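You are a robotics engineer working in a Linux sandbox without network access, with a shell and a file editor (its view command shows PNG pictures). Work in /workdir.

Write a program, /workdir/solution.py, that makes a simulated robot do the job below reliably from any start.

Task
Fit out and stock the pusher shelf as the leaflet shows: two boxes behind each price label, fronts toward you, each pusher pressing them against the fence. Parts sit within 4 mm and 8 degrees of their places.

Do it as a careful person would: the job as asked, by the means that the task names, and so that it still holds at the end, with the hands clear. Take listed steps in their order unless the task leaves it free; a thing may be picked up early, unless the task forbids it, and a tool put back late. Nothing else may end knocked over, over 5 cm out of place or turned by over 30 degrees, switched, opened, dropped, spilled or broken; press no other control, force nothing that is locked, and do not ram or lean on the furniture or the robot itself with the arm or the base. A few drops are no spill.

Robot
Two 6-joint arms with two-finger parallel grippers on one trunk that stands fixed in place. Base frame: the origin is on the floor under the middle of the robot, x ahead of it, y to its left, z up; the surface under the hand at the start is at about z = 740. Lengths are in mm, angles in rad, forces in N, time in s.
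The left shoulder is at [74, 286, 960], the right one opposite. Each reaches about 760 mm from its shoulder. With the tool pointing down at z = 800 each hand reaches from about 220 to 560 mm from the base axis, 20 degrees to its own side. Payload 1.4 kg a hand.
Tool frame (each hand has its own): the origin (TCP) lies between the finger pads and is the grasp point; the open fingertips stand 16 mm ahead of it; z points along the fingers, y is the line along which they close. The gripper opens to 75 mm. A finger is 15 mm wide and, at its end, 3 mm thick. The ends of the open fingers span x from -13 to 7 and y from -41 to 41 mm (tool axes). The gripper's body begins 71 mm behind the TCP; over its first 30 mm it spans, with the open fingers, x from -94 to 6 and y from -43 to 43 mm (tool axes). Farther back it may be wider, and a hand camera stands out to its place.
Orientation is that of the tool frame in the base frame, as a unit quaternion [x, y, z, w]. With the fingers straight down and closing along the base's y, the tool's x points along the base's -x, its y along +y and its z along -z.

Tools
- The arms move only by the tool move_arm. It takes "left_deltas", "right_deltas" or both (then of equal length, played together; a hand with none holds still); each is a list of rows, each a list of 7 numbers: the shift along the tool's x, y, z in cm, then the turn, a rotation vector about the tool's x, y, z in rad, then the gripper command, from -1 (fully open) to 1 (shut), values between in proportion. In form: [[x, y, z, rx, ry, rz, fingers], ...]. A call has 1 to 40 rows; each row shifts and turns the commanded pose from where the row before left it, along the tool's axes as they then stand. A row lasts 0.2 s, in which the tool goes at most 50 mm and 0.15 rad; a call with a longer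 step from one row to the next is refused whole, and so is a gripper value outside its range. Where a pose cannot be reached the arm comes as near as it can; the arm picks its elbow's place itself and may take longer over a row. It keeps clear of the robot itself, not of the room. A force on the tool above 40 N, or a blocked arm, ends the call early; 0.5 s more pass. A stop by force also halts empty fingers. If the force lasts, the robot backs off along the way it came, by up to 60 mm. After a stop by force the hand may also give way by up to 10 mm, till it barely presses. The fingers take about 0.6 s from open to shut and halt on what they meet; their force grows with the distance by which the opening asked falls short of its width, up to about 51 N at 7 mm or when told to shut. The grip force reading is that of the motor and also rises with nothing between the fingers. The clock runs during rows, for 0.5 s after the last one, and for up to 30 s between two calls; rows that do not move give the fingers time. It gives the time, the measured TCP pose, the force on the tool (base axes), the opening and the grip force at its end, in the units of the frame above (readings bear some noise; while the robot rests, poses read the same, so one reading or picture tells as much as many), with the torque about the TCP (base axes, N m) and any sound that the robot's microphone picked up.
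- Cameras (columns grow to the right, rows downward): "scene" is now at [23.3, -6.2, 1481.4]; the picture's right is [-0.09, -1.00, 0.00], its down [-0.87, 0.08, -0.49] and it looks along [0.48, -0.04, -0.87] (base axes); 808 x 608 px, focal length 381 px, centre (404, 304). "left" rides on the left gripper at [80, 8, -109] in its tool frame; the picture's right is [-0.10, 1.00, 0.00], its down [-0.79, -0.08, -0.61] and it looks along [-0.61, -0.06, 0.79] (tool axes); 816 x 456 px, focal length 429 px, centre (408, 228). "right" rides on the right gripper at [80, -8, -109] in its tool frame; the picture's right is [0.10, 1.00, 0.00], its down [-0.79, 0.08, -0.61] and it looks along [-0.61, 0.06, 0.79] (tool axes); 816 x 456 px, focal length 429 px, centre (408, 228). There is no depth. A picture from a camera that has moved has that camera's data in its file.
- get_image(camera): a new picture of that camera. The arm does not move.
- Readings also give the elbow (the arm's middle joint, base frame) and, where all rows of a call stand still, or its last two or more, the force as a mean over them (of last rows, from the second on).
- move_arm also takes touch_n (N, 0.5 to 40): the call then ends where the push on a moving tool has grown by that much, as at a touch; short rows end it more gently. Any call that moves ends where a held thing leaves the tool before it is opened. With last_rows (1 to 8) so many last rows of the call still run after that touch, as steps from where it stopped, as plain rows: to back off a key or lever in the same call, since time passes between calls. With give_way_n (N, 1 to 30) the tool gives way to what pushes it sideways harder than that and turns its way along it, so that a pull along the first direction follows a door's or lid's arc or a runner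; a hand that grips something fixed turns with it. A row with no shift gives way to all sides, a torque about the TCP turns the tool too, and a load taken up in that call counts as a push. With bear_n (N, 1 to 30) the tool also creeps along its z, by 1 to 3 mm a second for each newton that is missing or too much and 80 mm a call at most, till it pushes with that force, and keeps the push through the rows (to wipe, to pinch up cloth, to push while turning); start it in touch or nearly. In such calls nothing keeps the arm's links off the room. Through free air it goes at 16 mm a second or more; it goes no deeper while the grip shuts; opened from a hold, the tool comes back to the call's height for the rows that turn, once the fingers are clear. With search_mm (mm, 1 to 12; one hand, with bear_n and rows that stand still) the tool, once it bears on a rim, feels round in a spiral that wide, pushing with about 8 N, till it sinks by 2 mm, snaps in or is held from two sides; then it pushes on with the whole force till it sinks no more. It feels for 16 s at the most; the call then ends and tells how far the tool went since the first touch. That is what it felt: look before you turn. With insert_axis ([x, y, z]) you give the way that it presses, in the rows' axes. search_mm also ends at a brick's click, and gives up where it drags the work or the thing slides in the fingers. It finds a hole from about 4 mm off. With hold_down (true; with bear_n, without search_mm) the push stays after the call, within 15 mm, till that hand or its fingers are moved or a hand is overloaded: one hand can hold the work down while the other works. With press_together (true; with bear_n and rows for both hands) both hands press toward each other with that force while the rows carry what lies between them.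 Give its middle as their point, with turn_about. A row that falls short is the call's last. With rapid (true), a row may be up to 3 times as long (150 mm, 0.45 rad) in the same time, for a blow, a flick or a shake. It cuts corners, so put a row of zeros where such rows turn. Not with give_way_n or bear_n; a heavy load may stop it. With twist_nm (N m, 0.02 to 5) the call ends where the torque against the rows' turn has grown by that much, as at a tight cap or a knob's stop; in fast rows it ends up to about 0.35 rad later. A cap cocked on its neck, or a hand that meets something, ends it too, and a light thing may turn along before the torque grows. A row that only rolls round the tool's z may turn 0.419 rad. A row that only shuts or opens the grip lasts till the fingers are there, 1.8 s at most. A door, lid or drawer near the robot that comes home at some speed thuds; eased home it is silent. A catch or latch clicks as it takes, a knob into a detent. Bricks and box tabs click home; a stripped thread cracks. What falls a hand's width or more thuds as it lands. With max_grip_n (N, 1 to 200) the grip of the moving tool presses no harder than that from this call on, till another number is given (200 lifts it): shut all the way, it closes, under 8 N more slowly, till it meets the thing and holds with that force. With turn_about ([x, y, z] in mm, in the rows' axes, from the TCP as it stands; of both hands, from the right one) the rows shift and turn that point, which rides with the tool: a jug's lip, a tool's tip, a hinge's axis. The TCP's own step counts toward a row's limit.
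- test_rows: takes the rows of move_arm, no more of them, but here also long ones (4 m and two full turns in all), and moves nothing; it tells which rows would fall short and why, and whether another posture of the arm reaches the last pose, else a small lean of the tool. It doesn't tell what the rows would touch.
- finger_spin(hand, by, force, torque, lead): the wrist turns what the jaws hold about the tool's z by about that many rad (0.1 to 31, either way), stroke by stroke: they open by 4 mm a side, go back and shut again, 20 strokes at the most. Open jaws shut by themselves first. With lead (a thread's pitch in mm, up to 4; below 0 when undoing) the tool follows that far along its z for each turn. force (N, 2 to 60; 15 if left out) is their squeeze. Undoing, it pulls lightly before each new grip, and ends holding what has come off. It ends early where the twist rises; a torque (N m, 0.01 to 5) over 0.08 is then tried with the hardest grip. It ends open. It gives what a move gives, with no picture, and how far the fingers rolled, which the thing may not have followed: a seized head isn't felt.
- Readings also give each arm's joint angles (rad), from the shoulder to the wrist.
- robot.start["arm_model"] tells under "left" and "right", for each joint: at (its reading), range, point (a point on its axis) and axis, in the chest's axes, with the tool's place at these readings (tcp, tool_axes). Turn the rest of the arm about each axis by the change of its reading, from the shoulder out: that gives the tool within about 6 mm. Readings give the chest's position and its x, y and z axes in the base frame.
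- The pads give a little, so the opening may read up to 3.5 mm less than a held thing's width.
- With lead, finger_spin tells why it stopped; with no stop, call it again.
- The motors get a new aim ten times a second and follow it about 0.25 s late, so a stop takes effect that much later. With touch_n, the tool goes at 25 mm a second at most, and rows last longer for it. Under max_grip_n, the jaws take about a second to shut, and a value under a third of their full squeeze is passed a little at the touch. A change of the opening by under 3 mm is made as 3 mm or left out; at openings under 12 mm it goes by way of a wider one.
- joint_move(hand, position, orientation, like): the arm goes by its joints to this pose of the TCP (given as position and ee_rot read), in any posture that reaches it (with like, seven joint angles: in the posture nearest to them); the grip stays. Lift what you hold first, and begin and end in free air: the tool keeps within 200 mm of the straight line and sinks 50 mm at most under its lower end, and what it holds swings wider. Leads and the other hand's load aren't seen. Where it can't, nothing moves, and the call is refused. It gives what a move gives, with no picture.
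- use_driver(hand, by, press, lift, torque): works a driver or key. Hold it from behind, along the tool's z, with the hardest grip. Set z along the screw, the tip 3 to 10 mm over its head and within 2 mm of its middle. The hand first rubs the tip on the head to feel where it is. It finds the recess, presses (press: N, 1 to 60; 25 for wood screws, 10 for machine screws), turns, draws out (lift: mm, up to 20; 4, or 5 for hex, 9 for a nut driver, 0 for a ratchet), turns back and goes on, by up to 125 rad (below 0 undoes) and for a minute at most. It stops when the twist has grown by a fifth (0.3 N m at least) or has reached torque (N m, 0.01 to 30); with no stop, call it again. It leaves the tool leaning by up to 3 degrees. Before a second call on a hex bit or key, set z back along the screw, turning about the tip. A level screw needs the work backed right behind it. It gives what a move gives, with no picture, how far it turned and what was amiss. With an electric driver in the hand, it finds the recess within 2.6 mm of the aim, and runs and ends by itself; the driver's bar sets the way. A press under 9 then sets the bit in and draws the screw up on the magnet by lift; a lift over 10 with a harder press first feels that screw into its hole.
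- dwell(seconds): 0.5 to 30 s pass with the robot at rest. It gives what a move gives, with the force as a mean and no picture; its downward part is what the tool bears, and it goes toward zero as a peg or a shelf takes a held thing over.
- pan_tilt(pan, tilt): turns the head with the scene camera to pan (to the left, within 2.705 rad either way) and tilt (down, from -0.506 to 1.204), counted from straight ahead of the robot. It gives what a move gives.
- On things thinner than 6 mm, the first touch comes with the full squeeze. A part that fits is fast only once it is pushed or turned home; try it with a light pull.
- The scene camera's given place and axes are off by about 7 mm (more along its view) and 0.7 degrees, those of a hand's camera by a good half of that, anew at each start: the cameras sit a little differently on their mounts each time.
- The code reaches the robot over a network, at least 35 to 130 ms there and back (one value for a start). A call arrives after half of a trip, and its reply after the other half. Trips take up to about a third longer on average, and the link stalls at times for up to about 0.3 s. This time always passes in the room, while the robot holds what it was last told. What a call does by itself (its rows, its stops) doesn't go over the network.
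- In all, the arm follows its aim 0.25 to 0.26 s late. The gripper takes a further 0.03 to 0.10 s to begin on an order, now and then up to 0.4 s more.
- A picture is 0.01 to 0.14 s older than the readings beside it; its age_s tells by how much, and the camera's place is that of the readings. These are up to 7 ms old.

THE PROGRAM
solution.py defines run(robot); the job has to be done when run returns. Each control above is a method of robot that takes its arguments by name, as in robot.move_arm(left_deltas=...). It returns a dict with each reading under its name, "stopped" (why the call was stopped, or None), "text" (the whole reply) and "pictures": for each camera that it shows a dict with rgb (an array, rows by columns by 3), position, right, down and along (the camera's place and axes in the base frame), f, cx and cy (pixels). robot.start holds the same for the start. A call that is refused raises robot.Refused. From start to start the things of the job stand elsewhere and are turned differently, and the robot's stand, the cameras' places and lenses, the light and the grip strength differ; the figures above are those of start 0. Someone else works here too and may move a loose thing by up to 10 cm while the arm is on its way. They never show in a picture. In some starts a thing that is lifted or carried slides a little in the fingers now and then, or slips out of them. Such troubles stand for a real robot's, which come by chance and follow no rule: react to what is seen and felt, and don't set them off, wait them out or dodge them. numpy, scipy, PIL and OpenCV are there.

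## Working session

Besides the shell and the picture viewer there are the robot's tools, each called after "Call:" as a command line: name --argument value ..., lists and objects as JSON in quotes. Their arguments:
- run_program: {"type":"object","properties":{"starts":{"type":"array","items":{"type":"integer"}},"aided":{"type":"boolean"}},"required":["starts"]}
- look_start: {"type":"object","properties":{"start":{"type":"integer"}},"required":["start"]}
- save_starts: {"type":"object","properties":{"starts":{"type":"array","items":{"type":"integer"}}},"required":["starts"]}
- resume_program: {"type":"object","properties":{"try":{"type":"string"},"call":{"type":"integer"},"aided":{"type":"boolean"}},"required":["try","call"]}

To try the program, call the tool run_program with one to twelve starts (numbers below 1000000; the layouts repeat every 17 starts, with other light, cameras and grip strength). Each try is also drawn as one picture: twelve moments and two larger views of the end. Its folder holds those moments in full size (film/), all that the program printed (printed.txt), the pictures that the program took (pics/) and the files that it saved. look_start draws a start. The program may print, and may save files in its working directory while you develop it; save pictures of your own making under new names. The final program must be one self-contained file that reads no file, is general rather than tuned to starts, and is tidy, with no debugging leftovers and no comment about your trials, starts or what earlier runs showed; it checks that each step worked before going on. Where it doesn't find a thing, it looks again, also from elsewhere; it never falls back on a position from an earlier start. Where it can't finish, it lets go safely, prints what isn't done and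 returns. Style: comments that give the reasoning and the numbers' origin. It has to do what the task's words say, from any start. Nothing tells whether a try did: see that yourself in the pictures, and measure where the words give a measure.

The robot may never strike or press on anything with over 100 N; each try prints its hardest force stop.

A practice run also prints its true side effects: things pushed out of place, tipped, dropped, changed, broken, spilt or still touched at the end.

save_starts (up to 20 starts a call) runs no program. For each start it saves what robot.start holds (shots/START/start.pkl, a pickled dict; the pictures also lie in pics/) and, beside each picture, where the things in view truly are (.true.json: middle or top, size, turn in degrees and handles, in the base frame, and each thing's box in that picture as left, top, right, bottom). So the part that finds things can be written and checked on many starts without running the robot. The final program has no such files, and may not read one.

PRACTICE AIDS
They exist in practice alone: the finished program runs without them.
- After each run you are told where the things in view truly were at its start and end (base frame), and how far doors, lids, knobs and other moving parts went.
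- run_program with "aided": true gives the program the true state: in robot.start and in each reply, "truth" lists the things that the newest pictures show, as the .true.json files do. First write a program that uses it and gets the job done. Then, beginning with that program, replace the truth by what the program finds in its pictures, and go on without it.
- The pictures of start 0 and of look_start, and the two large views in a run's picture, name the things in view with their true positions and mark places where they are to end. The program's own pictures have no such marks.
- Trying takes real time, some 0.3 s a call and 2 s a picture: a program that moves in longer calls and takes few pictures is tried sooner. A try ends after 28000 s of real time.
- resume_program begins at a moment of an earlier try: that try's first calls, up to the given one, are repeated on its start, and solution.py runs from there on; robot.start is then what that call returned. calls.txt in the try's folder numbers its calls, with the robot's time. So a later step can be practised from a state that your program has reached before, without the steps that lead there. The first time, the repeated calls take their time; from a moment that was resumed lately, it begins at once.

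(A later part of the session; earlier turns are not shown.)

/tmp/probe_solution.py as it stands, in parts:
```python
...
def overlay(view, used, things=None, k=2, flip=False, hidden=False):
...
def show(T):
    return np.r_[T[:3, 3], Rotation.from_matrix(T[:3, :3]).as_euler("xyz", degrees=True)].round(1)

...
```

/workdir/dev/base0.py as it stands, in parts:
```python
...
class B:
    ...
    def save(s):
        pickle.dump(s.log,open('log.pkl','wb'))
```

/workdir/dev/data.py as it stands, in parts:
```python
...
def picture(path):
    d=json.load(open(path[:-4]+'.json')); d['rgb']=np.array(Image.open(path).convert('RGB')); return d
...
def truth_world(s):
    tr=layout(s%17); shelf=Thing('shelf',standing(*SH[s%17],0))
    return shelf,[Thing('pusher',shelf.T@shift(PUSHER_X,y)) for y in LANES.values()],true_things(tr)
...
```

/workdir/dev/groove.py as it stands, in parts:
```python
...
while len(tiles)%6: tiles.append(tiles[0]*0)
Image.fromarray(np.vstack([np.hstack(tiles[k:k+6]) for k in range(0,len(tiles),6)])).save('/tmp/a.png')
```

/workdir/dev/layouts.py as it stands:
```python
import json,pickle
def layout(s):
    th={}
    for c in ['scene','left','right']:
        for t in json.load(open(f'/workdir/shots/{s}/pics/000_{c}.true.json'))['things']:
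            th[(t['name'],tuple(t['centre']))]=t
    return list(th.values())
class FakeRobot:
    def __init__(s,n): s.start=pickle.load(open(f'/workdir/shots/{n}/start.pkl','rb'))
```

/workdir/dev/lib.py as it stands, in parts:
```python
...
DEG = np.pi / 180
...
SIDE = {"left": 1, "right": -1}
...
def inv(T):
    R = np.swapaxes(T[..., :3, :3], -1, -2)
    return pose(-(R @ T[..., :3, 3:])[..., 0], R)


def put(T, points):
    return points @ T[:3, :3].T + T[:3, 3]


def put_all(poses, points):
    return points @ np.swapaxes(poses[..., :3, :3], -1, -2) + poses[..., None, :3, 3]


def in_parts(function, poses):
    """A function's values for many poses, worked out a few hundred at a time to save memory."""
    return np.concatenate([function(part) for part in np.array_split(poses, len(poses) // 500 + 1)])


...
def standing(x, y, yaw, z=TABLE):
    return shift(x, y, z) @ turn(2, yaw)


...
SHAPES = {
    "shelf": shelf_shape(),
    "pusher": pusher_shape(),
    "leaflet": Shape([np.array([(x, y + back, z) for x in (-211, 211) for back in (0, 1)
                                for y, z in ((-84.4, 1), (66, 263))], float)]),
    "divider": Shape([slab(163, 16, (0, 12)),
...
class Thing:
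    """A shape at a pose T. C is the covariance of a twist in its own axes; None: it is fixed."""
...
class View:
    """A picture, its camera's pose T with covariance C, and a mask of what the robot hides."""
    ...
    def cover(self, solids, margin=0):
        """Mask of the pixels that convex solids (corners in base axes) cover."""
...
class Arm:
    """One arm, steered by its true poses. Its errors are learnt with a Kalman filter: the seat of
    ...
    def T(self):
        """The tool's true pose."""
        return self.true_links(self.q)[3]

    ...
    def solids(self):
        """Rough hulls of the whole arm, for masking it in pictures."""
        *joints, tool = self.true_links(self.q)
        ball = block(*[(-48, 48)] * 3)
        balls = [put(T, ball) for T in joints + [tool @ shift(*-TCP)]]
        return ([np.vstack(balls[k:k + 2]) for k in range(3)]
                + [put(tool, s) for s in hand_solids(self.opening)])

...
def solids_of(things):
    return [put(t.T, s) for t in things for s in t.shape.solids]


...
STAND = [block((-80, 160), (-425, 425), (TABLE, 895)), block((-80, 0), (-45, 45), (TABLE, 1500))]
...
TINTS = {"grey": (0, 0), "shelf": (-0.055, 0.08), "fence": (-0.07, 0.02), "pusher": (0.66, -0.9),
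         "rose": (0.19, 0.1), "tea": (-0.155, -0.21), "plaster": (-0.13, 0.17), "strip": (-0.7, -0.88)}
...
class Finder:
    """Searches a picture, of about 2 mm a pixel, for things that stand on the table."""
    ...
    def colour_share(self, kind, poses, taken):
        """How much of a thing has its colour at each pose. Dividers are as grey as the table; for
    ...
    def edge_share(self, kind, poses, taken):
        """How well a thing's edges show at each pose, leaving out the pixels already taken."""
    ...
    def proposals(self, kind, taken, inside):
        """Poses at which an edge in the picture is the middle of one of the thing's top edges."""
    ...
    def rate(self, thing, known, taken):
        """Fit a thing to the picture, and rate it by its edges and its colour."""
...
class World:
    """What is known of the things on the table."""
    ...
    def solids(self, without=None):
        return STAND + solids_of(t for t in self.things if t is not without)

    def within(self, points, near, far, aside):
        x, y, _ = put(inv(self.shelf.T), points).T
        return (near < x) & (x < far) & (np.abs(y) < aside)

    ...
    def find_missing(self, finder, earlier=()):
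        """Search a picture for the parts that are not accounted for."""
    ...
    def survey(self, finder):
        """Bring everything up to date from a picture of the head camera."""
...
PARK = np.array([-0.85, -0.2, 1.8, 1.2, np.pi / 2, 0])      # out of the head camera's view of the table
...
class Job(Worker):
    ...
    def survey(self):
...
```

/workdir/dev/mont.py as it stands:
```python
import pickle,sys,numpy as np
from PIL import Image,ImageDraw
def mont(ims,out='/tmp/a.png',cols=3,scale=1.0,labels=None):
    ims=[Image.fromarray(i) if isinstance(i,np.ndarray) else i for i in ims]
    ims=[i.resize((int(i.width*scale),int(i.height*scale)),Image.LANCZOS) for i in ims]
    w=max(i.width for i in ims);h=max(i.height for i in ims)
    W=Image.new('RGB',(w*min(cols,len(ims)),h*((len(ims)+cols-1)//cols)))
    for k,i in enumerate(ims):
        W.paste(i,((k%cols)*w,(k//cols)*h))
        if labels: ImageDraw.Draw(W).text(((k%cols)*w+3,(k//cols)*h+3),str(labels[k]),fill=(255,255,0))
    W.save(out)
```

```bash
cd /workdir; cat src/g_job.py
```

```text
# ------------------------------------------------------------------ handling

PARK = np.array([-0.85, -0.2, 1.8, 1.2, np.pi / 2, 0])      # out of the head camera's view of the table

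MASS = {"divider": 0.06, "fence": 0.1, "strip": 0.06, "rose": 0.1, "tea": 0.1, "plaster": 0.05}
FREE_SIGHT = (0, -0.27), (0.9, 0.25)            # middle and half size of a hand picture's part without fingers
SQUEEZE = {"rose": 30, "tea": 30, "plaster": 22}            # N; a plaster box caves in at about 37


class Entry:
    """The way of a held thing into its seat, one end first. Places are given by the foot of that
    leading end: along toward the end of its seat, aside and up, all from where it will rest."""

    def __init__(self, arm, seat):
        self.arm, self.seat = arm, seat
        self.rim, self.within, self.inward, self.pitch = SEATS[arm.held.kind]
        rooms = {}
        for self.end in (-1, 1):
            # The end on the camera's side is nearest to the wrist's axes and wanders least.
            rooms[self.end] = min(arm.room(self.at(-5, 0, self.rim + 4)), 0.12) + 0.01 * self.end * arm.grip[0, 0]
        self.end = max(rooms, key=rooms.get)

    def at(self, along, aside, up, level=False, yaw=0):
        """The tool's pose."""
        tip = self.end * self.arm.held.shape.high[0]
        return (shift(z=up) @ self.seat @ shift(tip + along * self.end * self.inward, aside) @ turn(2, yaw * DEG)
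                @ turn(1, 0 if level else self.end * self.pitch * DEG) @ shift(-tip) @ inv(self.arm.grip))

    def ends(self):
        """The places of the leading and of the trailing end."""
        thing = self.arm.held
        tips = np.outer([self.end, -self.end], [thing.shape.high[0], 0, 0])
        off = put(thing.T, tips) - put(self.seat, tips)
        return np.c_[(off @ self.seat[:3, :2]) * [self.end * self.inward, 1], off[:, 2]]

    def entered(self):
        """Whether each end is below the rim."""
        return self.ends()[:, 2] < self.within


class Worker:
    """The two arms at work in the world. One moves at a time; the other is parked."""

    def __init__(self, robot):
        self.robot, self.world = robot, None
        self.source = pose()                    # where the thing in hand was taken from the table
        self.arms = [Arm(robot, name) for name in SIDE]

    # ---- getting about

    def outline(self, arm):
        """Points on the hand and on what it holds, in the tool's axes."""
        points = hand_points(round(arm.opening))
        return np.vstack([points, put(arm.grip, own_points(arm.held.kind))]) if arm.held else points

    def travel(self, arm, q):
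        way = route(arm, q, self.outline(arm), Relief(self.world.solids(without=arm.held)), self.world.ground)
        check(way, "no clear way for the hand")
        if len(way) > 1:
            stopped = arm.swing(*way[:-1])
            check(not stopped, stopped)
        # The last course is a move of its own, so that it starts from where the arm has really got to.
        stopped = arm.swing(course(arm, arm.q, q))
        check(not stopped, stopped)

    def park(self, arms):
        for arm in arms:
            if np.abs(arm.q - PARK).max() > 0.15:
                self.travel(arm, PARK)

    def go(self, arm, T):
        self.park(other for other in self.arms if other is not arm)
        self.travel(arm, arm.joints_for(T))

    def glide(self, arm, *poses, step=15):
        stopped = arm.move(*poses, step=step)
        check(not stopped, stopped)

    def creep(self, arm, T, stages=3):
        """A short move in stages, each of which takes back what friction has bent the last one by."""
        start = arm.T
        for k in range(stages):
            self.glide(arm, blend(start, T, (k + 1) / stages), step=5)

    # ---- looking with the hand

    def sight(self, arm, wanted=None, reach=9):
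        """Take a hand picture and learn from it. The view's `found` tells each thing's match and
        number of points."""
        world, picture, best = self.world, arm.look(), None
        before = {t: t.T for t in world.things if t is not arm.held and t is not world.leaflet}
        if arm.held:
            arm.check_grip(picture)
        # A right fit rates about 0.6. One that rates less may have locked on the neighbours of the
        # shelf's many parallel lines, so a wider search follows.
        for wide in (False, True) if arm.calibrated else (True,):
            view = copy.copy(picture)
            for thing, T in before.items():
                thing.T, thing.C = T, None
            if wide:
                arm.place(view, doubt=25)
                pixels, rolls = (24, [0]) if arm.calibrated else (75, np.arange(-9, 10, 3))
                aim_camera(view, [*before], world.things, pixels, rolls)
            view.found = world.refine(view, [*before], wanted, reach)
            match, counts = np.array(list(view.found.values())).T
            view.match = match @ counts / counts.sum() if counts.sum() > 80 else 0
            if not best or view.match > best.match + 0.05:
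                best, after = view, {t: t.T for t in before}
            if view.match > 0.55 or counts.sum() < 150:
                break
        for thing, T in after.items():
            thing.T = T
        if best.match > MATCHED:
            arm.learn(best)
        if arm.held:
            arm.held.T = arm.T @ arm.grip
        return best

    def lookouts(self, arm, target, distances):
        """Tool poses, well above everything and within the table's width (there are walls beyond),
        from which the hand's camera sees the target."""
        T = looks_at(arm, target, distances)
        T = T[self.world.within(T[:, :3, 3], -400, 400, 560)]
        return T[Relief(self.world.solids()).gap(T, hand_points(75)[::3], WIDE) > 60]

    def nearer_arm(self, point):
        return self.arms[int(point[1] < 0)]

    def side_views(self, arm, thing):
        """Hand pictures of a thing, one after another, from about 35 degrees beside it and with as
        much of it in sight as can be."""
        T = self.lookouts(arm, put(thing.T, thing.shape.high * [0, 0, 0.5]), (260, 330))
        cameras = T @ arm.mount
        eyes = put(inv(thing.T), cameras[:, :3, 3])
        costs = np.abs(np.abs(eyes[:, 1]) / np.linalg.norm(eyes, axis=1) - 0.6) + np.abs(eyes[:, 0]) / 1000
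        costs += np.linalg.norm(arm.joints_for(T) - arm.q, axis=1) / 20
        points = put(thing.T, block(*np.linspace(thing.shape.low, thing.shape.high, 3).T))
        P = put_all(inv(cameras), points)
        costs += (np.abs(P[..., :2] / P[..., 2:] - FREE_SIGHT[0]) > FREE_SIGHT[1]).any(2).mean(1)
        others = [t for t in self.world.things if t is not thing]
        for k in np.argsort(costs)[:40]:
            depths = [t.shape.hit(put(inv(t.T), cameras[k, :3, 3]), (points - cameras[k, :3, 3]) @ t.T[:3, :3])[0]
                      for t in others]
            costs[k] += (np.min(depths, 0) < 1).mean() - 1
        for _ in range(min(len(T), 3)):
            k = costs.argmin()
            costs += 2 * (np.linalg.norm(eyes - eyes[k], axis=1) < 120)
            self.go(arm, T[k])
            yield self.sight(arm, None if thing.home else thing, 25)

    def inspect(self, thing):
        """Confirm where a loose thing stands and which way it faces."""
        if not thing.on_shelf and self.world.within(thing.T[:3, 3], FENCE_X - 6, 167, 179):     # it has dropped there
            thing.T = shift(z=DECK if thing.item in LANES else FLOOR) @ thing.T
        for view in self.side_views(self.nearer_arm(thing.T[:3, 3]), thing):
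            if thing.item in ("strip", "fence"):
                self.world.check_stance(view, thing)
            if view.found[thing][0] > MATCHED and self.world.check_front(view, thing):
                self.world.note_ground(thing)
                thing.inspected = True
                break
        return thing.inspected

    def search_around(self, point):
        """Look down on a point of the table with a hand's camera, for the parts that are missing."""
        arm = self.nearer_arm(point)
        T = self.lookouts(arm, point, (380, 440))
        if len(T):
            self.go(arm, T[(T @ arm.mount)[:, 2, 3].argmax()])
            self.world.find_missing(Finder(self.sight(arm).halved()))

    def account_for_parts(self):
        """Make sure of every loose part: one that is overlooked could be run into."""
        world = self.world
        places = list(put(world.shelf.T, block((-100, 120), (0, 230, -230, 440, -440), [0])))
        for _ in range(40):
            unsure = [t for t in world.parts if not (t.home or t.inspected)]
            if unsure:
                thing = max(unsure, key=lambda t: t.T[1, 3])
                if not self.inspect(thing):
                    note("   NOT THERE", thing.kind, show(thing.T))
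                    world.parts.remove(thing)
                    world.recall()
                    places.insert(0, thing.T[:3, 3])
            elif world.missing() and places:
                self.search_around(places.pop(0))
        check(not world.missing(), "not found standing on the table: " + ", ".join(world.missing()))

    def seated(self, arm, thing, seat):
        """Whether a part that has just been let go sits in its seat, the right way round."""
        shown = False
        for view in self.side_views(arm, thing):
            thing.T, shown = seat, shown or view.found[thing][0] > 0.5
            if verdict := seating(view, thing, self.world.things):
                return verdict > 0 and self.world.check_front(view, thing) >= 0
        return shown

    def calibrate(self, arm):
        """Look at the shelf from five postures, each as unlike the earlier ones as can be."""
        T = self.lookouts(arm, put(self.world.shelf.T, np.array([40, 60 * arm.side, 20])), (280, 340))
        q = arm.joints_for(T)
        novelty, seen, matches = -np.linalg.norm(q - np.median(q, 0), axis=1), [], 0
        for k in range(5):
            seen.append(novelty.argmax())
            novelty = np.linalg.norm(q[:, None] - q[seen], axis=2).min(1)
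            self.go(arm, T[seen[-1]])
            if k == 0:
                arm.find_fingers()
            matches += self.sight(arm).match > MATCHED
        arm.calibrated = matches >= 4
        if not arm.calibrated:
            arm.forget()
            raise Trouble(f"the {arm.name} hand's pictures don't fit the shelf")

    # ---- taking and leaving

    def take(self, arm, thing, grip, opening):
        if not thing.on_shelf:
            self.source = thing.T
        arm.open_to(opening)
        for rise, least in ((2 * RISE, 0.2), (RISE, 0.32)):
            above, lean = hover(arm, thing.T @ grip.take, rise, astride=True)
            if np.isfinite(lean):
                self.go(arm, above)
                view = self.sight(arm, thing)
                check(view.found[thing][0] > least, f"the {thing.kind} is not where it was")
        T = thing.T @ grip.take
        arm.settle(hover(arm, T, RISE, astride=True)[0], 2, 1, 2)
        self.glide(arm, T)
        arm.settle(T)
        note("   at grip", tw(inv(arm.T) @ T), arm.room(T))
        check(arm.miss(T)[0] < 5, "the fingers met something")
        if thing.kind == "fallen fence":        # a fingertip slides along the plate up to the foot
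            self.glide(arm, thing.T @ shift(z=-8) @ grip.take, step=4)
        arm.open_to(0, max_grip_n=SQUEEZE.get(thing.kind, 200))
        arm.play(arm.still(2))
        check(grip.fits(arm.opening), "the fingers missed")
        # The pads centre the thing and turn it flat; in their own plane it stays where it was.
        short = twist(untwist(inv(T) @ arm.T) * [1, 0, 1, 0, 1, 0])
        arm.hold(thing, inv(grip.T @ short), grip.release)
        arm.load = MASS[thing.item]
        self.glide(arm, hover(arm, arm.T, RISE, astride=True)[0])
        if grip.slant:
            arm.hold(thing, inv(grip.held_at(arm.opening) @ short), grip.release)

    def let_go(self, arm, rest):
        """Leave the held thing, which will come to rest at this pose."""
        arm.relax()
        arm.held.T, arm.held, arm.load = rest, None, 0.0
        arm.open_to(arm.release)
        self.glide(arm, hover(arm, arm.T, RISE)[0], step=10)

    def bring(self, arm, stop):
        """Carry the held thing to above a stop, and see there how it sits in the fingers."""
        for _ in range(3):
            grip, T = arm.grip, arm.tool_for(shift(stop.beyond) @ stop.T)
            # Friction in the wrist can leave it 20 mm off, so a box waits above the others in the shelf.
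            high, lean = hover(arm, T, stop.rise + RISE)
            waits = arm.swung or (stop.ends is not None and np.isfinite(lean))
            self.go(arm, high if waits else hover(arm, T, stop.rise)[0])
            self.sight(arm)
            if arm.grip is grip or arm.swung:
                break

    def set_down(self, arm, stop):
        self.bring(arm, stop)
        T = arm.tool_for(stop.T)
        self.glide(arm, shift(z=6) @ T, step=10)
        arm.settle(shift(z=6) @ T, 1.5, 0.5, 2)
        self.glide(arm, shift(z=-9) @ T, step=4)
        rest = arm.T @ inv(T) @ stop.T
        self.let_go(arm, standing(*rest[:2, 3], yaw_of(rest)))

    def put_back(self, arm):
        """Set the held thing down on the table, if possible where it came from."""
        planner = Planner([arm], arm.held, self.world.solids(without=arm.held), self.world.ground)
        stop = planner.resting_place(arm, arm.tool_for(pose()), self.source)
        check(stop, "no place to set it down")
        self.set_down(arm, stop)

    def put_below(self, arm):
        """The last resort: lower the held thing onto whatever lies below it."""
        thing, relief = arm.held, Relief(self.world.solids(without=arm.held))
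        arm.move(shift(z=-relief.gap(arm.T, self.outline(arm))) @ arm.T, step=8)
        self.let_go(arm, standing(*thing.T[:2, 3], yaw_of(thing.T)))

    def seat_part(self, arm, stop):
        """Put a thin part in as a person would: one end first, pecking about until it drops below
        the rim; then along to the seat's end, which lines up the other end; then level."""
        entry, kind = Entry(arm, stop.T), arm.held.kind
        at, rim = entry.at, entry.rim
        asides = np.arange(-5, 5.1, 0.25)
        odds = np.exp(-0.5 * (asides / 1.8) ** 2)   # of the seat's lying there; it has 1.2 mm of play a side
        strays = [0]                            # by how much the joints' friction bends the way down
        for along in [-5] * 4 + [-8] * 6:
            aside = asides[gaussian_filter(odds, 3).argmax()] - np.mean(strays)
            self.glide(arm, at(along, aside, rim + 4), step=12)
            arm.settle(at(along, aside, rim + 4), 0.6, 0.2, 2)
            self.glide(arm, at(along, aside, min(rim - 15, -1)), step=5)
            note("peck", along, aside, entry.ends().ravel())
            if entry.entered()[0]:
                break
            odds[np.abs(asides - entry.ends()[0, 1]) < 1.1] *= 0.2
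< truncated lines 306-396 >
...e))
        planner, arm, grip, stop = leg
        thing = planner.thing
        note("leg", arm.name, kind, show(thing.T), show(grip.T), grip.slant, "goal" if stop in goals else "relay", show(stop.T))
        try:
            self.take(arm, thing, grip, planner.opening(arm, grip)[0])
            if stop not in goals:
                return self.set_down(arm, stop)
            self.bring(arm, stop)
            check(not arm.swung, f"the {kind} has swung round in the fingers")
            if kind in LANES:
                self.lower_box(arm, stop)
                thing.home = home
                # One that leans toward the robot falls back on its foot.
                middle = put(thing.T, thing.shape.low * [0, 1, 0]) + thing.shape.high[1] * self.world.shelf.T[:3, 0]
                self.let_go(arm, standing(*middle[:2], yaw_of(stop.T), TABLE + DECK))
                match, _ = self.sight(arm, thing).found[thing]
                note("placed", tw(inv(stop.ends[0]) @ thing.T), match)
                check(match > 0.3, f"the {kind} box does not stand in its lane")
            else:
                self.seat_part(arm, stop)
                thing.home = home
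                self.let_go(arm, stop.T)
                check(self.seated(arm, thing, stop.T), f"the {kind} does not sit right")
        except Trouble:
            thing.home, thing.inspected = None, False
            arm.mishaps[grip] += 1
            raise

    def hand_over(self, giver, stop):
        """Hold a fallen part out to the other hand, which takes it by its thickness and sets it down upright."""
        self.bring(giver, stop)
        part, taker = giver.held, self.arms[giver.side > 0]
        upright = part.T @ shift(0, part.shape.low[1], part.shape.high[2] / 2) @ turn(0, -np.pi / 2)
        # The two hands' fingers are clear of each other from 80 mm apart.
        grips = [g for g in grips_for(part.item) if abs(g.T[0, 3] - inv(giver.grip)[0, 3]) > 80]
        costs = reach_costs(taker, upright[None], [g.T for g in grips], 0)[0] + [g.cost for g in grips]
        check(costs.min() < np.inf, f"the other hand can't reach the {part.item}")
        grip = grips[costs.argmin()]
        T = upright @ grip.T
        taker.open_to(grip.width + PICK_PLAY[0])
        self.travel(taker, taker.joints_for(T @ shift(z=-60)))
        self.glide(taker, T)
        taker.settle(T)
        taker.open_to(0, max_grip_n=200)
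        taker.play(taker.still(2))
        taken = grip.fits(taker.opening)
        if taken:
            giver.held, giver.load, taker.load = None, 0.0, giver.load
            part.become(part.item, taker.T @ inv(grip.T))
        leaver = giver if taken else taker
        leaver.open_to(50)
        leaver.move(leaver.T @ shift(z=-60))
        check(taken, f"the other hand missed the {part.item}")
        taker.hold(part, inv(grip.T), grip.release)
        self.put_back(taker)

    def rescue(self, thing):
        """Bring a thing that has been dropped back on its foot, or first to where there is room to
        take it. The next look round shows how it has ended up."""
        fallen = thing.kind != thing.item
        check(fallen or thing.item == "strip", f"no {thing.item} is within reach")
        planner = Planner(self.arms, thing, self.world.solids(without=thing), self.world.ground)
        goals, thing.inspected = meetings(), False
        level = thing.kind == "fallen fence" and thing.on_shelf and thing.T[2, 2] > 0.9
        if fallen and thing.kind in PINCHES and not level and (leg := planner.first_leg(goals, np.inf)):
            _, arm, grip, stop = leg
            note("leg", arm.name, thing.kind, show(thing.T), show(grip.T), "goal" if stop in goals else "relay", show(stop.T))
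            self.take(arm, thing, grip, planner.opening(arm, grip)[0])
            return self.hand_over(arm, stop) if stop in goals else self.set_down(arm, stop)
        plan = (planner.stroke(thing.T, TIPPING_OFF, [180]) if level else
                thing.item in LANES and planner.tipping(thing.T) or planner.dragging())
        check(plan, f"no room to stand the {thing.item} up")
        arm, way = plan
        note("stroke", arm.name, show(thing.T), show(way[0]), way[-1][:3, 3] - way[0][:3, 3])
        arm.open_to(0)
        self.go(arm, hover(arm, thing.T @ way[0], RISE)[0])
        check(self.sight(arm, thing).found[thing][0] > MATCHED, f"the {thing.item} is not where it was")
        self.glide(arm, thing.T @ way[0])
        arm.settle(thing.T @ way[0])
        self.glide(arm, *thing.T @ way[1:], step=4)
        arm.relax()
        self.glide(arm, hover(arm, arm.T, RISE)[0])

    def shove(self, lane, distance, overrun):
        """Move a pusher by this distance with shut fingers."""
        world, pusher = self.world, self.world.pushers[lane]
        fixed = Relief(STAND + solids_of(t for t in world.things if t is not pusher and t not in world.boxes_in(lane)))
        planner = Planner(self.arms, pusher, world.solids(without=pusher), world.ground)
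        # A shallower hold is less sure, but lets the hand lean farther over the boxes.
        plan = planner.shove(distance, overrun, fixed, 20) or planner.shove(distance, overrun, fixed, 12)
        check(plan, "the pusher is out of reach")
        arm, start, mark = plan
        along = world.shelf.T[:3, 0] * np.sign(distance)
        arm.open_to(0)
        self.go(arm, hover(arm, start, 35)[0])
        self.sight(arm)
        self.glide(arm, start)
        arm.settle(start, 1.5, 1, 2)
        # Until the arm is at rest, its readings may show it at the mark although the pusher holds it back.
        for _ in range(4):
            self.glide(arm, mark, step=12)
            arm.rest()
            note("shove", arm.name, tw(inv(pose(mark[:3, 3])) @ pose(arm.T[:3, 3]))[:3])
            if (mark - arm.T)[:3, 3] @ along < 2:
                break
        if distance > 0:
            arm.relax()
        pusher.T = world.pusher_at(lane, PUSHER_LOCK if distance > 0 else stocked_travel(lane))
        self.glide(arm, pose(-12 * along) @ arm.T, hover(arm, pose(-12 * along) @ arm.T, 35)[0])

    def press_down(self, box):
        """The blow of a freed pusher can leave its boxes wedged: they lean on the fence, the back one some
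        mm off the lane. A fingertip on that one's lid, sent 20 mm too deep (8 N), sets both on their feet."""
        planner = Planner(self.arms, box, self.world.solids(without=box), self.world.ground)
        if plan := planner.stroke(box.T, [(0, 3, box.shape.high[2])], [0]):
            arm, lid = plan[0], box.T @ plan[1][0]
            arm.open_to(0)
            self.go(arm, hover(arm, lid, RISE)[0])
            arm.settle(shift(z=15) @ lid, 1.5, 1, 3)
            self.glide(arm, shift(z=-20) @ lid, step=5)
            arm.relax()
            self.glide(arm, hover(arm, lid, RISE)[0])


# ------------------------------------------------------------------ the job

class Job(Worker):

    def __init__(self, robot):
        super().__init__(robot)
        self.head_error = pose()                # the head camera's true pose in its given one
        self.retries = 0                        # of the step at hand

    def filled(self, home):
        return any(t.home == home for t in self.world.parts)

    def install(self, kind, y, home):
        goals, corners = seat_goals(self.world.shelf, kind, y), SHAPES[kind].corners
        for part, goal in itertools.product(self.world.parts, goals):
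            # One that has slipped out of the fingers into its seat may stay there.
            in_place = part.kind == kind and np.abs(put(part.T, corners) - put(goal.T, corners)).max() < 4
            if in_place and self.seated(self.nearer_arm(goal.T[:3, 3]), part, goal.T):
                part.home = home
                return
        self.carry(kind, goals, home)

    def stock(self, lane, home):
        world = self.world
        for box in world.parts:
            # One that has slipped out of the fingers into its place may stay there,
            # unless it leaves no room for the one behind it.
            T = inv(world.shelf.T) @ box.T
            in_place = box.on_shelf and abs(T[1, 3] - LANES[lane]) < 6 and T[1, 0] < -0.99
            if box.kind == lane and in_place and not box.home and (T[0, 3] < 36 or world.boxes_in(lane)):
                box.home = home
                return
        self.carry(lane, lane_goals(world.shelf, lane, world.boxes_in(lane)), home)

    def lock(self, lane):
        """Push a pusher back onto its lock, which is just before its end stop; farther if it has sprung back."""
        self.shove(lane, PUSHER_LOCK - self.world.travel(lane) + 2 + 3 * min(self.retries, 2), 4)

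    def moved_up(self, moving, stayed):
        """Whether a lane's boxes and pusher are seen at their new poses. Print on the lids passes for
        edges, so the back box has to match better there than where it would have stayed."""
        back, others = moving[0], [t for t in self.world.things if t not in moving]
        for view in self.side_views(self.nearer_arm(back.T[:3, 3]), back):
            (match, count), rival = view.found[back], fit(view, stayed, others + stayed, (2, 1.2, 0.7))[0][0]
            note("released", match, count, rival)
            if count > 30 and max(match, rival) > 0.42 and abs(match - rival) > 0.1:
                return match > rival
        return False

    def release(self, lane):
        """Pull a pusher off its lock, and see that it has pressed the boxes against the fence."""
        world = self.world
        moving = [*world.boxes_in(lane), world.pushers[lane]]
        stayed = [Thing(t.kind, t.T, spread(1, 0.5)) for t in moving]
        try:
            # A stretched arm gives by 20 mm before the lock does. The pusher then runs 58 mm.
            self.shove(lane, -26 - 6 * min(self.retries, 2), -20)
            self.survey()
            check(world.travel(lane) < PUSHER_LOCK - 6, "the pusher is still locked")
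            self.press_down(moving[0])
            check(self.moved_up(moving, stayed), "the boxes have not moved up to the fence")
        except Trouble:
            for thing, old in zip(moving, stayed):
                thing.T = old.T
            raise

    def stages_left(self):
        """What the leaflet shows and is not done yet, stage by stage: the names of each stage's
        steps, and what does them. Within a stage the order is free."""
        world = self.world

        def fitting(kind, seats):
            return {name: functools.partial(self.install, kind, y, name)
                    for name, y in seats.items() if not self.filled(name)}

        # The middle lane comes first, while the hand can still lean over the outer ones.
        rows = [{f"{row} {lane} box": functools.partial(self.stock, lane, f"{row} {lane} box")
                 for lane in ("tea", "plaster", "rose") if not self.filled(f"{row} {lane} box")}
                for row in ("front", "back")]
        unfilled = [lane for lane in LANES if len(world.boxes_in(lane)) < 2]
        locks = {f"lock the {lane} pusher": functools.partial(self.lock, lane)
                 for lane in unfilled if world.travel(lane) < PUSHER_LOCK - 6}
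        releases = {f"release the {lane} pusher": functools.partial(self.release, lane)
                    for lane in LANES if lane in unfilled or world.travel(lane) > stocked_travel(lane) + 4}
        stages = [fitting("divider", {f"divider {k + 1}": y for k, y in enumerate(POCKET_YS)}),
                  fitting("fence", {"fence": 0}), fitting("strip", {"price strip": 0}), locks, *rows, releases]
        return list(filter(None, stages))

    def survey(self):
        self.park(self.arms)
        view = View(self.robot.get_image(camera="scene")["pictures"]["scene"])
        view.T, view.C = view.given @ self.head_error, spread(2, 0.2) if self.world else view.C
        view.hidden = view.cover(STAND[:1] + [s for arm in self.arms for s in arm.solids()], 3)
        finder = Finder(view)
        self.world = self.world or World(finder)
        self.world.survey(finder)
        self.head_error = inv(view.given) @ view.T
        return view

    def find_shelf(self):
        """The first look. With the head straight and tilted by 1 rad, the whole table is in view."""
        for arm in self.arms:
            arm.swing(course(arm, arm.q, PARK))
        for pan, tilt in ((0, 1.0), (0.2, 0.85), (-0.2, 0.85), (0, 1.15), (0, 0.7)):
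            self.robot.pan_tilt(pan=pan, tilt=tilt)
            with contextlib.suppress(Trouble):
                self.survey()
                break
        check(self.world, "the shelf and its leaflet are not in sight")
        self.robot.pan_tilt(pan=0, tilt=1.0)

    def look_round(self):
        for arm in self.arms:
            if not arm.calibrated:
                self.calibrate(arm)
        self.survey()
        self.account_for_parts()

    def recover(self, last):
        """Put back what a hand holds, and lift the hands clear."""
        for arm in self.arms:
            if arm.held and last:
                self.put_below(arm)
            elif arm.held:
                arm.relax()
                arm.move(hover(arm, arm.T, RISE)[0])
                self.put_back(arm)
            elif np.abs(arm.q - PARK).max() > 0.15:
                arm.relax()
                arm.open_to(max(arm.opening + 10, 20))
                arm.move(hover(arm, arm.T, RISE)[0])

    def attempt(self, name, action):
        """Whether an action has worked. After trouble, the hands are made free for the next one."""
        for k in range(5):
            try:
                self.recover(k == 4) if k else action()
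                return k == 0
            except (Trouble, self.robot.Refused) as trouble:
                print(f"{name}: {trouble}")
        return False

    def work(self):
        """Each round looks afresh and takes a step of the first stage that is not done, so one that
        has failed is tried again. One that keeps failing lets the others of its stage go first."""
        self.find_shelf()
        tries = collections.Counter()
        while max(tries.values(), default=0) < 12 and not any(arm.held for arm in self.arms):
            if not self.attempt("looking round", self.look_round):
                tries["looking round"] += 4
            elif stages := self.stages_left():
                name = min(stages[0], key=lambda name: tries[name] // 5)
                note("STEP", name)
                self.retries = tries[name]
                tries[name] += 1
                self.attempt(name, stages[0][name])
            else:
                return


def run(robot):
    job = Job(robot)
    try:
        job.work()
        job.park(job.arms)
    except (Trouble, robot.Refused) as trouble:
        print(f"Stopped: {trouble}")
    left = [name for stage in job.stages_left() for name in stage] if job.world else ["everything"]
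    print("Not done: " + ", ".join(left) if left else "The shelf is fitted out and stocked.")
```

```bash
cd /workdir; cat > /tmp/p261.py <<'E'
exec(open('/workdir/dev/data.py').read())
def note(*a): print(*[np.round(x,2) if isinstance(x,(float,np.ndarray)) else x for x in a])
s=261
shelf,ps,parts=truth_world(s)
for t in parts: print('true',t.kind,show(inv(shelf.T)@t.T)[[0,1,5]])
w=None
fs=sorted(glob.glob('/workdir/runs/081_start261/pics/*_scene.png'),key=lambda p:int(p.split('/')[-1].split('_')[0]))
print(len(fs))
for f in fs[1:4]:
    pic=picture(f)
    r=FakeRobot(s%17); arms=[Arm(r,n) for n in SIDE]
    for a in arms: a.q=PARK
    v=View(pic); v.hidden=v.cover(STAND[:1]+[s for a in arms for s in a.solids()],3); F=Finder(v)
    if w is None: w=World(F)
    w.survey(F)
    print(f, show(w.shelf.T))
    for t in w.parts: print('  ',t.kind,show(inv(w.shelf.T)@t.T)[[0,1,2,5]], t.on_shelf)
    Image.fromarray(overlay(v,w.things,k=2,flip=False)).save('/tmp/o_%s.png'%f.split('/')[-1][:3])
E
OMP_NUM_THREADS=1 python3 /tmp/p261.py
```

```text
true divider [ -30. -239.    2.]
true divider [ -41. -306.   -1.]
true divider [  45. -349.    1.]
true divider [ -48. -448.  -11.]
true fence [-85.  15. -95.]
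true rose [-100.  304.  -90.]
true rose [ 35. 266. -94.]
true tea [-28. 306. -90.]
true tea [140. 305.  68.]
true plaster [-21. 456. -76.]
true plaster [ 165.  437. -100.]
true strip [-129.   38.  -90.]
44
   found strip 0.61 False
   or strip 0.61
   found rose 0.57 False
   or rose 0.57
   found rose 0.57 False
   or rose 0.57
   found tea 0.59 False
   or tea 0.59
   found tea 0.57 False
   or tea 0.57
   found plaster 0.61 False
   or plaster 0.61
   found plaster 0.59 False
   or plaster 0.59
   found fence 0.56 False
   or fence 0.56
   found divider 0.6 False
   found divider 0.56 False
   found divider 0.55 False
   found divider 0.39 False
/workdir/runs/081_start261/pics/008_scene.png [455.6 -94.  740.    0.   -0.   -0.3]
   strip [-130.8   39.3   -0.   -90.6] False
   rose [-99.8 308.2  -0.  -90.9] False
   rose [ 37.8 270.3  -0.  -94.3] False
   tea [-26.6 311.2  -0.  -90.1] False
   tea [ 144.3  310.3   -0.  -112. ] False
   plaster [-17.8 464.4  -0.  -75.3] False
   plaster [ 173.3  446.5   -0.  -100. ] False
   fence [-86.3  17.7  -0.  -95.1] False
   divider [ -30.5 -240.1   -0.  -178.2] False
   divider [ -49.3 -450.2   -0.   -11.5] False
   divider [  46.1 -350.8   -0.  -178.6] False
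   divider [  73.4  180.2   -0.  -177.8] False
   found strip 0.72 True
   found rose 0.67 True
   found rose 0.66 True
   found tea 0.69 True
   found tea 0.66 True
   found plaster 0.69 True
   found plaster 0.69 True
   found fence 0.66 True
   found divider 0.69 True
   found divider 0.66 True
   found divider 0.65 True
   found divider 0.45 True
/workdir/runs/081_start261/pics/061_scene.png [455.6 -94.  740.    0.   -0.   -0.3]
   strip [-130.9   38.7   -0.   -90.5] False
   rose [ 36.3 268.9  -0.  -94.3] False
   rose [-100.5  306.6   -0.   -91.1] False
   tea [-27.7 309.5  -0.  -90.3] False
   tea [ 141.9  308.5   -0.  -112.1] False
   plaster [170.3 443.8  -0.  -99.8] False
   plaster [-19.3 461.8  -0.  -75.6] False
   fence [-86.6  16.9  -0.  -95. ] False
   divider [ -31.1 -239.8   -0.  -178.1] False
   divider [ -49.2 -449.4   -0.   -11.6] False
   divider [  44.9 -350.1   -0.  -178.4] False
   divider [  73.5  179.1   -0.  -177.8] False
   found strip 0.7 True
   found rose 0.66 True
   found rose 0.66 True
   found tea 0.7 True
   found tea 0.63 True
   found plaster 0.68 True
   found plaster 0.67 True
   found fence 0.66 True
   found divider 0.69 True
   found divider 0.66 True
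   found divider 0.63 True
   found divider 0.44 True
/workdir/runs/081_start261/pics/133_scene.png [455.6 -94.  740.    0.   -0.   -0.3]
   strip [-130.7   38.2   -0.   -90.4] False
   rose [-100.7  305.8   -0.   -91.1] False
   rose [ 35.7 268.2  -0.  -94.3] False
   tea [-28.3 308.7  -0.  -90.3] False
   tea [ 140.3  307.3   -0.  -112.3] False
   plaster [-20.1 460.4  -0.  -75.7] False
   plaster [168.5 442.1  -0.  -99.8] False
   fence [-86.6  16.4  -0.  -94.9] False
   divider [ -30.8 -239.6   -0.  -178.1] False
   divider [ -48.8 -449.4   -0.   -11.4] False
   divider [  44.9 -349.7   -0.  -178.4] False
   divider [  74.   178.9   -0.  -177.7] False
```

View /tmp/o_008.png

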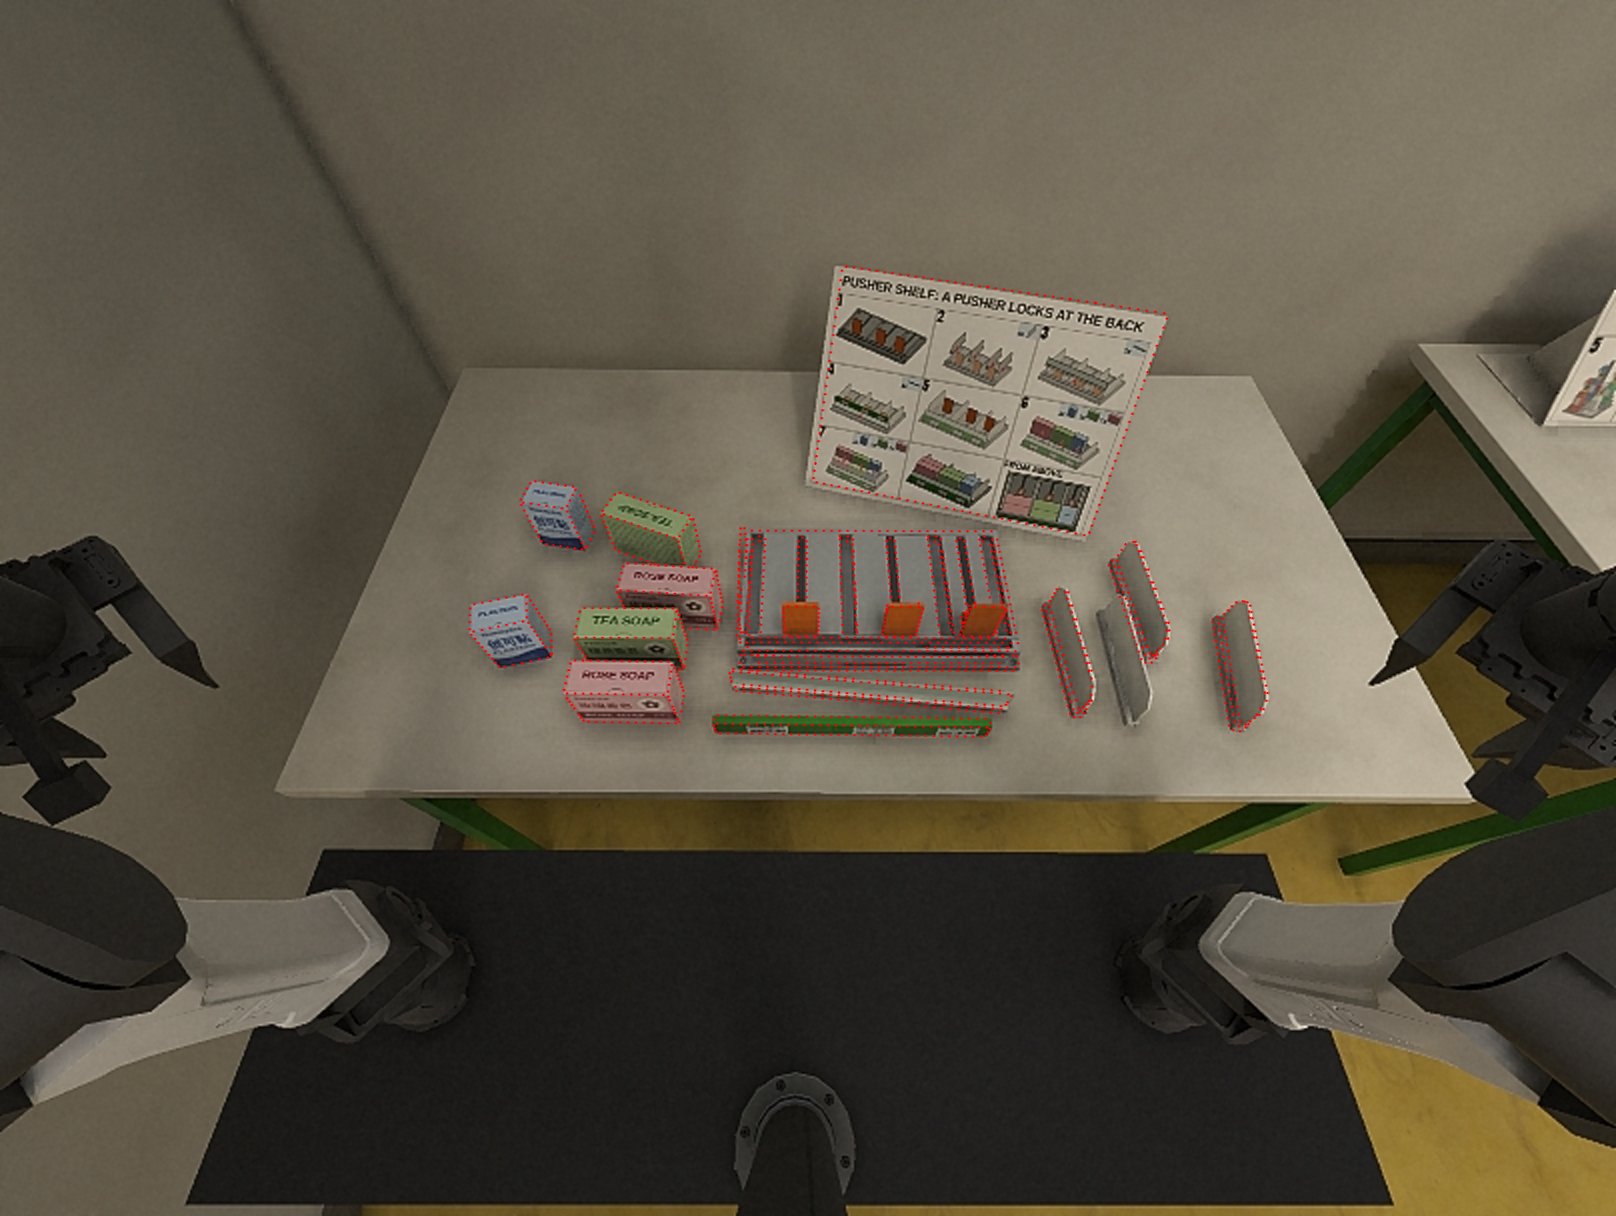

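```bash
cd /workdir; sed -n 300,400p src/g_job.py; grep -n "on_shelf" src/*.py; grep -n "POCKET_YS\|FLOOR\b" src/b*.py src/a*.py src/c*.py | head -20
```

```text
            arm.settle(at(along, aside, rim + 4), 0.6, 0.2, 2)
            self.glide(arm, at(along, aside, min(rim - 15, -1)), step=5)
            note("peck", along, aside, entry.ends().ravel())
            if entry.entered()[0]:
                break
            odds[np.abs(asides - entry.ends()[0, 1]) < 1.1] *= 0.2
            strays.append(entry.ends()[0, 1] - aside)
            arm.relax()
        check(entry.entered()[0], f"the {kind} did not find its way in")
        # The end stays pressed down meanwhile, or it climbs the wall that it is pushed against.
        # If it stops short of where the seat should end, it may only have stuck.
        along, aside, _ = entry.ends()[0]
        for _ in range(2):
            aim = max(along, 0) + 10
            self.glide(arm, at(aim, aside, min(rim - 12, 2)), step=4)
            note("slid", entry.ends().ravel())
            along = entry.ends()[0, 0]
            if 0.25 < along < aim - 5:
                break
        check(along < aim - 5, f"the {kind} did not meet the end of its seat")
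        along += 2
        self.glide(arm, at(along, aside, -2, True), step=2)
        note("down", entry.ends().ravel())
        # If the other end has caught on the rim, work it in: along, to and fro sideways, and down.
        for _ in range(2):
            if entry.ends()[:, 2].max() > 3.5:
                self.glide(arm, *(at(along, aside, -3, True, yaw) for yaw in (1.5, -1.5, 0)), step=2)
                note("pushed", entry.ends().ravel())
        # With one end in a slot it can't fall over, and a look tells more about the other end than
        # the readings do. The strip would fall off its rib, so it has to be in with both.
        _, asides, ups = entry.ends().T
        trailing = ups[1] < rim if entry.inward > 0 else entry.entered()[1] and abs(asides.mean()) < 4.5
        check(entry.entered()[0] and trailing, f"the {kind} did not go down")

    def watch(self, arm):
        """Look at the held thing, and tell whether the picture fits the shelf. To make up for a wide
        swing, the hand would have to lean onto its neighbours."""
        view = self.sight(arm)
        check(not arm.swung, f"the {arm.held.kind} has swung round in the fingers")
        return view.match > MATCHED

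    def lower_box(self, arm, stop):
        """Lower a box between two dividers, which leave it 5 mm: one end first, then over to that
        side, level, and back to the middle. A box that catches turns in the fingers or bends the
        wrist back, neither of which the readings show, so the camera watches."""
        entry, kind, off = Entry(arm, stop.T), arm.held.kind, 0
        at, rim = entry.at, entry.rim
        for _ in range(4):
            # Any higher, the trailing end could get over the top of the next lane's box.
            self.creep(arm, at(off - 8, 0, rim + 6))
            self.creep(arm, at(off - 8, 0, rim - 12))
            fitted = self.watch(arm)
            note("peck", off - 8, 0, entry.ends().ravel())
            if entry.entered()[0]:
                self.creep(arm, at(off + 3, 0, rim - 11), 2)
                self.creep(arm, at(off + 3, 0, rim - 15, True), 2)
                bent = fitted > self.watch(arm)
                note("levelled", entry.ends().ravel(), bent)
                if entry.entered().all() and not bent:
                    break
            off += 5 if entry.entered()[0] else -5
            arm.relax()
            self.glide(arm, shift(z=12) @ arm.T)
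        else:
            raise Trouble(f"the {kind} box did not find its way in")
        self.creep(arm, at(off, 0, 10, True), 2)
        # Low down the arm reaches farther.
        T, relief = stop.ends @ inv(arm.grip), Relief(self.world.solids(without=arm.held))
        free = (arm.room(shift(z=10) @ T) > 0.05) & (relief.gap(T, hand_points(round(arm.opening))) > 0)
        if free.any():
            entry.seat = stop.ends[free.argmax()]
            self.glide(arm, at(off, 0, 9, True), step=6)
        arm.settle(at(off, 0, 7, True), 1, 0.5, 2)
        self.glide(arm, at(off, 0, -5, True), step=4)
        self.watch(arm)
        note("down", entry.ends().ravel())
        check(entry.ends()[:, 2].max() < 8, f"the {kind} box did not go all the way down")

    def plan(self, things, goals):
        """The cheapest first carry toward a goal for any of these things: its planner, hand, grip and stop; or None."""
        world, least, best = self.world, np.inf, None
        for thing in things:
            planner = Planner(self.arms, thing, world.solids(without=thing), world.ground)
            leg = planner.first_leg(goals, least)
            if leg and leg[0] < least:
                least, best = leg[0], (planner, *leg[1:])
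        return best

    def carry(self, kind, goals, home):
        """Bring a loose thing of this kind to one of the goals, or at least a stage nearer.
        One that lies askew on the shelf goes first."""
        spare = [t for t in self.world.parts if t.item == kind and not t.home]
        spare = [t for t in spare if t.on_shelf] or spare
        loose = [t for t in spare if t.kind == kind]
        leg = self.plan(loose, goals)
        if not leg:
            return self.rescue(min(spare, key=lambda t: t in loose))
        planner, arm, grip, stop = leg
        thing = planner.thing
        note("leg", arm.name, kind, show(thing.T), show(grip.T), grip.slant, "goal" if stop in goals else "relay", show(stop.T))
        try:
src/b_shapes.py:167:    def on_shelf(self):
src/f_finding.py:318:        if not part.on_shelf:
src/f_finding.py:342:            match, count = locate(view, rival, others + [rival], *((12, 2.5) if rival.on_shelf else (25, 5)))
src/f_finding.py:375:        earlier, self.parts = [t for t in self.parts if not t.on_shelf], [t for t in self.parts if t.on_shelf]
src/f_finding.py:384:            boxes = [t for t in self.parts if t.on_shelf and t.item == lane]
src/g_job.py:155:        if not thing.on_shelf and self.world.within(thing.T[:3, 3], FENCE_X - 6, 167, 179):     # it has dropped there
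src/g_job.py:220:        if not thing.on_shelf:
src/g_job.py:392:        spare = [t for t in spare if t.on_shelf] or spare
src/g_job.py:460:        level = thing.kind == "fallen fence" and thing.on_shelf and thing.T[2, 2] > 0.9
src/g_job.py:549:            in_place = box.on_shelf and abs(T[1, 3] - LANES[lane]) < 6 and T[1, 0] < -0.99
src/b_shapes.py:55:FLOOR, DECK = 10.0, 22.0                        # heights of the slots' floor and of the lanes
src/b_shapes.py:56:POCKET_X, POCKET_YS = 74, (163, 37, -89, -163)
src/b_shapes.py:64:    wide, high = (-179.2, 179.2), (FLOOR, DECK)
src/b_shapes.py:65:    solids = [block((-48, 166.7), wide, (0, FLOOR)),
src/b_shapes.py:66:              block((RIB_X - 1, RIB_X + 1), (-160, 160), (FLOOR, 26.8))]
src/b_shapes.py:69:    rims = [wide[1]] + [y + 9.4 * s for y in POCKET_YS for s in (1, -1)] + [wide[0]]
src/b_shapes.py:168:        return self.T[2, 3] > TABLE + FLOOR / 2
```

```bash
cd /workdir; cat > /tmp/p261b.py <<'E'
exec(open('/workdir/dev/data.py').read())
s=261
shelf,ps,parts=truth_world(s)
fs=sorted(glob.glob('/workdir/runs/081_start261/pics/*_scene.png'),key=lambda p:int(p.split('/')[-1].split('_')[0]))
pic=picture(fs[1])
r=FakeRobot(s%17); arms=[Arm(r,n) for n in SIDE]
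for a in arms: a.q=PARK
v=View(pic); v.hidden=v.cover(STAND[:1]+[s for a in arms for s in a.solids()],3); F=Finder(v)
w=World(F); w.find_missing(F)
w.parts.pop()
known=w.things; kind='divider'
taken = v.hidden | v.cover(solids_of(known), 1)
poses=F.proposals(kind,taken,lambda p: w.within(p,-260,320,640))
col=in_parts(lambda part: F.colour_share(kind, part, taken), poses)
ed=in_parts(lambda part: F.edge_share(kind, part, taken), poses)
print(len(poses),(col>0.4).sum())
tips=np.outer([-1, 1], [SHAPES[kind].high[0], 0, 0])
sc=col**2*ed*(col>0.4)
for k in range(20):
    i=sc.argmax(); t=Thing(kind,poses[i]); 
    sc[np.abs(put_all(poses, tips) - put(t.T, tips)).max((1, 2)) < 9] = -1
    p=show(inv(w.shelf.T)@t.T)[[0,1,5]]
    print(p,round(col[i],2),round(ed[i],2),round(F.rate(t,known,taken),2),show(inv(w.shelf.T)@t.T)[[0,1,5]])
for dy in (-4,-2,0,2,4):
  for yaw in (0,180):
    t=Thing(kind,w.shelf.T@standing(-41,-306+dy,(-1+yaw)*DEG,0))
    print('true',dy,F.colour_share(kind,t.T[None],taken),F.edge_share(kind,t.T[None],taken),F.rate(t,known,taken),F.colour_share(kind,t.T[None],taken),F.edge_share(kind,t.T[None],taken))
im=np.array(pic['rgb']); 
lab=np.zeros(im.shape,np.uint8)
for k,c in zip(TINTS,[(128,128,128),(200,200,255),(200,255,255),(255,128,0),(255,0,255),(0,255,0),(0,0,255),(0,128,0)]): lab[F.tinted[k]]=c
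Image.fromarray(np.hstack([im[250:390,500:660],lab[250:390,500:660]])).resize((1600,700),0).save('/tmp/a.png')
E
OMP_NUM_THREADS=1 python3 /tmp/p261b.py
```

```text
57561 49049
[319.2  86.8  -0.9] 1.0 0.3 0.31 [319.9  86.1  -2.7]
[ 99.6 183.3   3.7] 1.0 0.29 0.34 [ 99.8 182.    3.5]
[  73.1  181.7 -177.9] 1.0 0.29 0.39 [  72.9  181.2 -177.7]
[319.2  89.9  -6.7] 1.0 0.29 0.34 [319.7  88.8  -6.5]
[306.1  89.9  -0.6] 1.0 0.28 0.26 [306.1  89.3  -1.7]
[  96.3  183.1 -176.9] 1.0 0.28 0.35 [  95.2  183.3 -178.1]
[ 53.7 180.5   2.5] 1.0 0.28 0.32 [ 54.5 179.2   3.1]
[  63.3  181.1 -178.1] 1.0 0.27 0.38 [  63.4  181.2 -178.3]
[  82.9  184.9 -178.9] 1.0 0.27 0.38 [  81.7  183.6 -178.6]
[  96.2  188.4 -173.6] 1.0 0.26 0.31 [  96.8  185.7 -173.1]
[ 60.1 186.1  -0.2] 1.0 0.26 0.36 [ 59.9 185.2   0.6]
[  69.8  189.4 -172.1] 1.0 0.26 0.29 [  70.1  187.  -171.6]
[301.8  89.8  -7. ] 1.0 0.26 0.29 [302.2  90.4  -6.4]
[ 106.4  181.  -179.8] 1.0 0.26 0.31 [105.9 180.6 179.5]
[ 82.9 187.6   5.4] 1.0 0.25 0.32 [ 82.5 184.6   5.5]
[  47.4  180.1 -179.6] 1.0 0.25 0.35 [  47.5  180.5 -179. ]
[ 319.1  105.1 -173.6] 1.0 0.24 0.24 [ 318.9  105.4 -174.3]
[ -51.1 -302.9 -178.2] 1.0 0.24 0.32 [ -48.2 -304.7 -178.5]
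[319.1  92.9 -14.4] 1.0 0.24 0.29 [320.2  92.7 -13.6]
[ -59.3 -303.    -1.3] 1.0 0.24 0.29 [ -57.  -302.3   -1.7]
true -4 [1.] [0.32] 0.5093139641035007 [1.] [0.38]
true -4 [1.] [0.32] 0.5082442822667378 [1.] [0.38]
true -2 [1.] [0.36] 0.5036878312766122 [1.] [0.38]
true -2 [1.] [0.36] 0.5118349691179995 [1.] [0.39]
true 0 [1.] [0.37] 0.4935132341592956 [1.] [0.4]
true 0 [1.] [0.37] 0.5059715246195163 [1.] [0.37]
true 2 [1.] [0.33] 0.49599079049553696 [1.] [0.4]
true 2 [1.] [0.33] 0.5212671353658601 [1.] [0.4]
true 4 [1.] [0.25] 0.47890460475196056 [1.] [0.38]
true 4 [1.] [0.25] 0.5197170643062464 [1.] [0.39]
```

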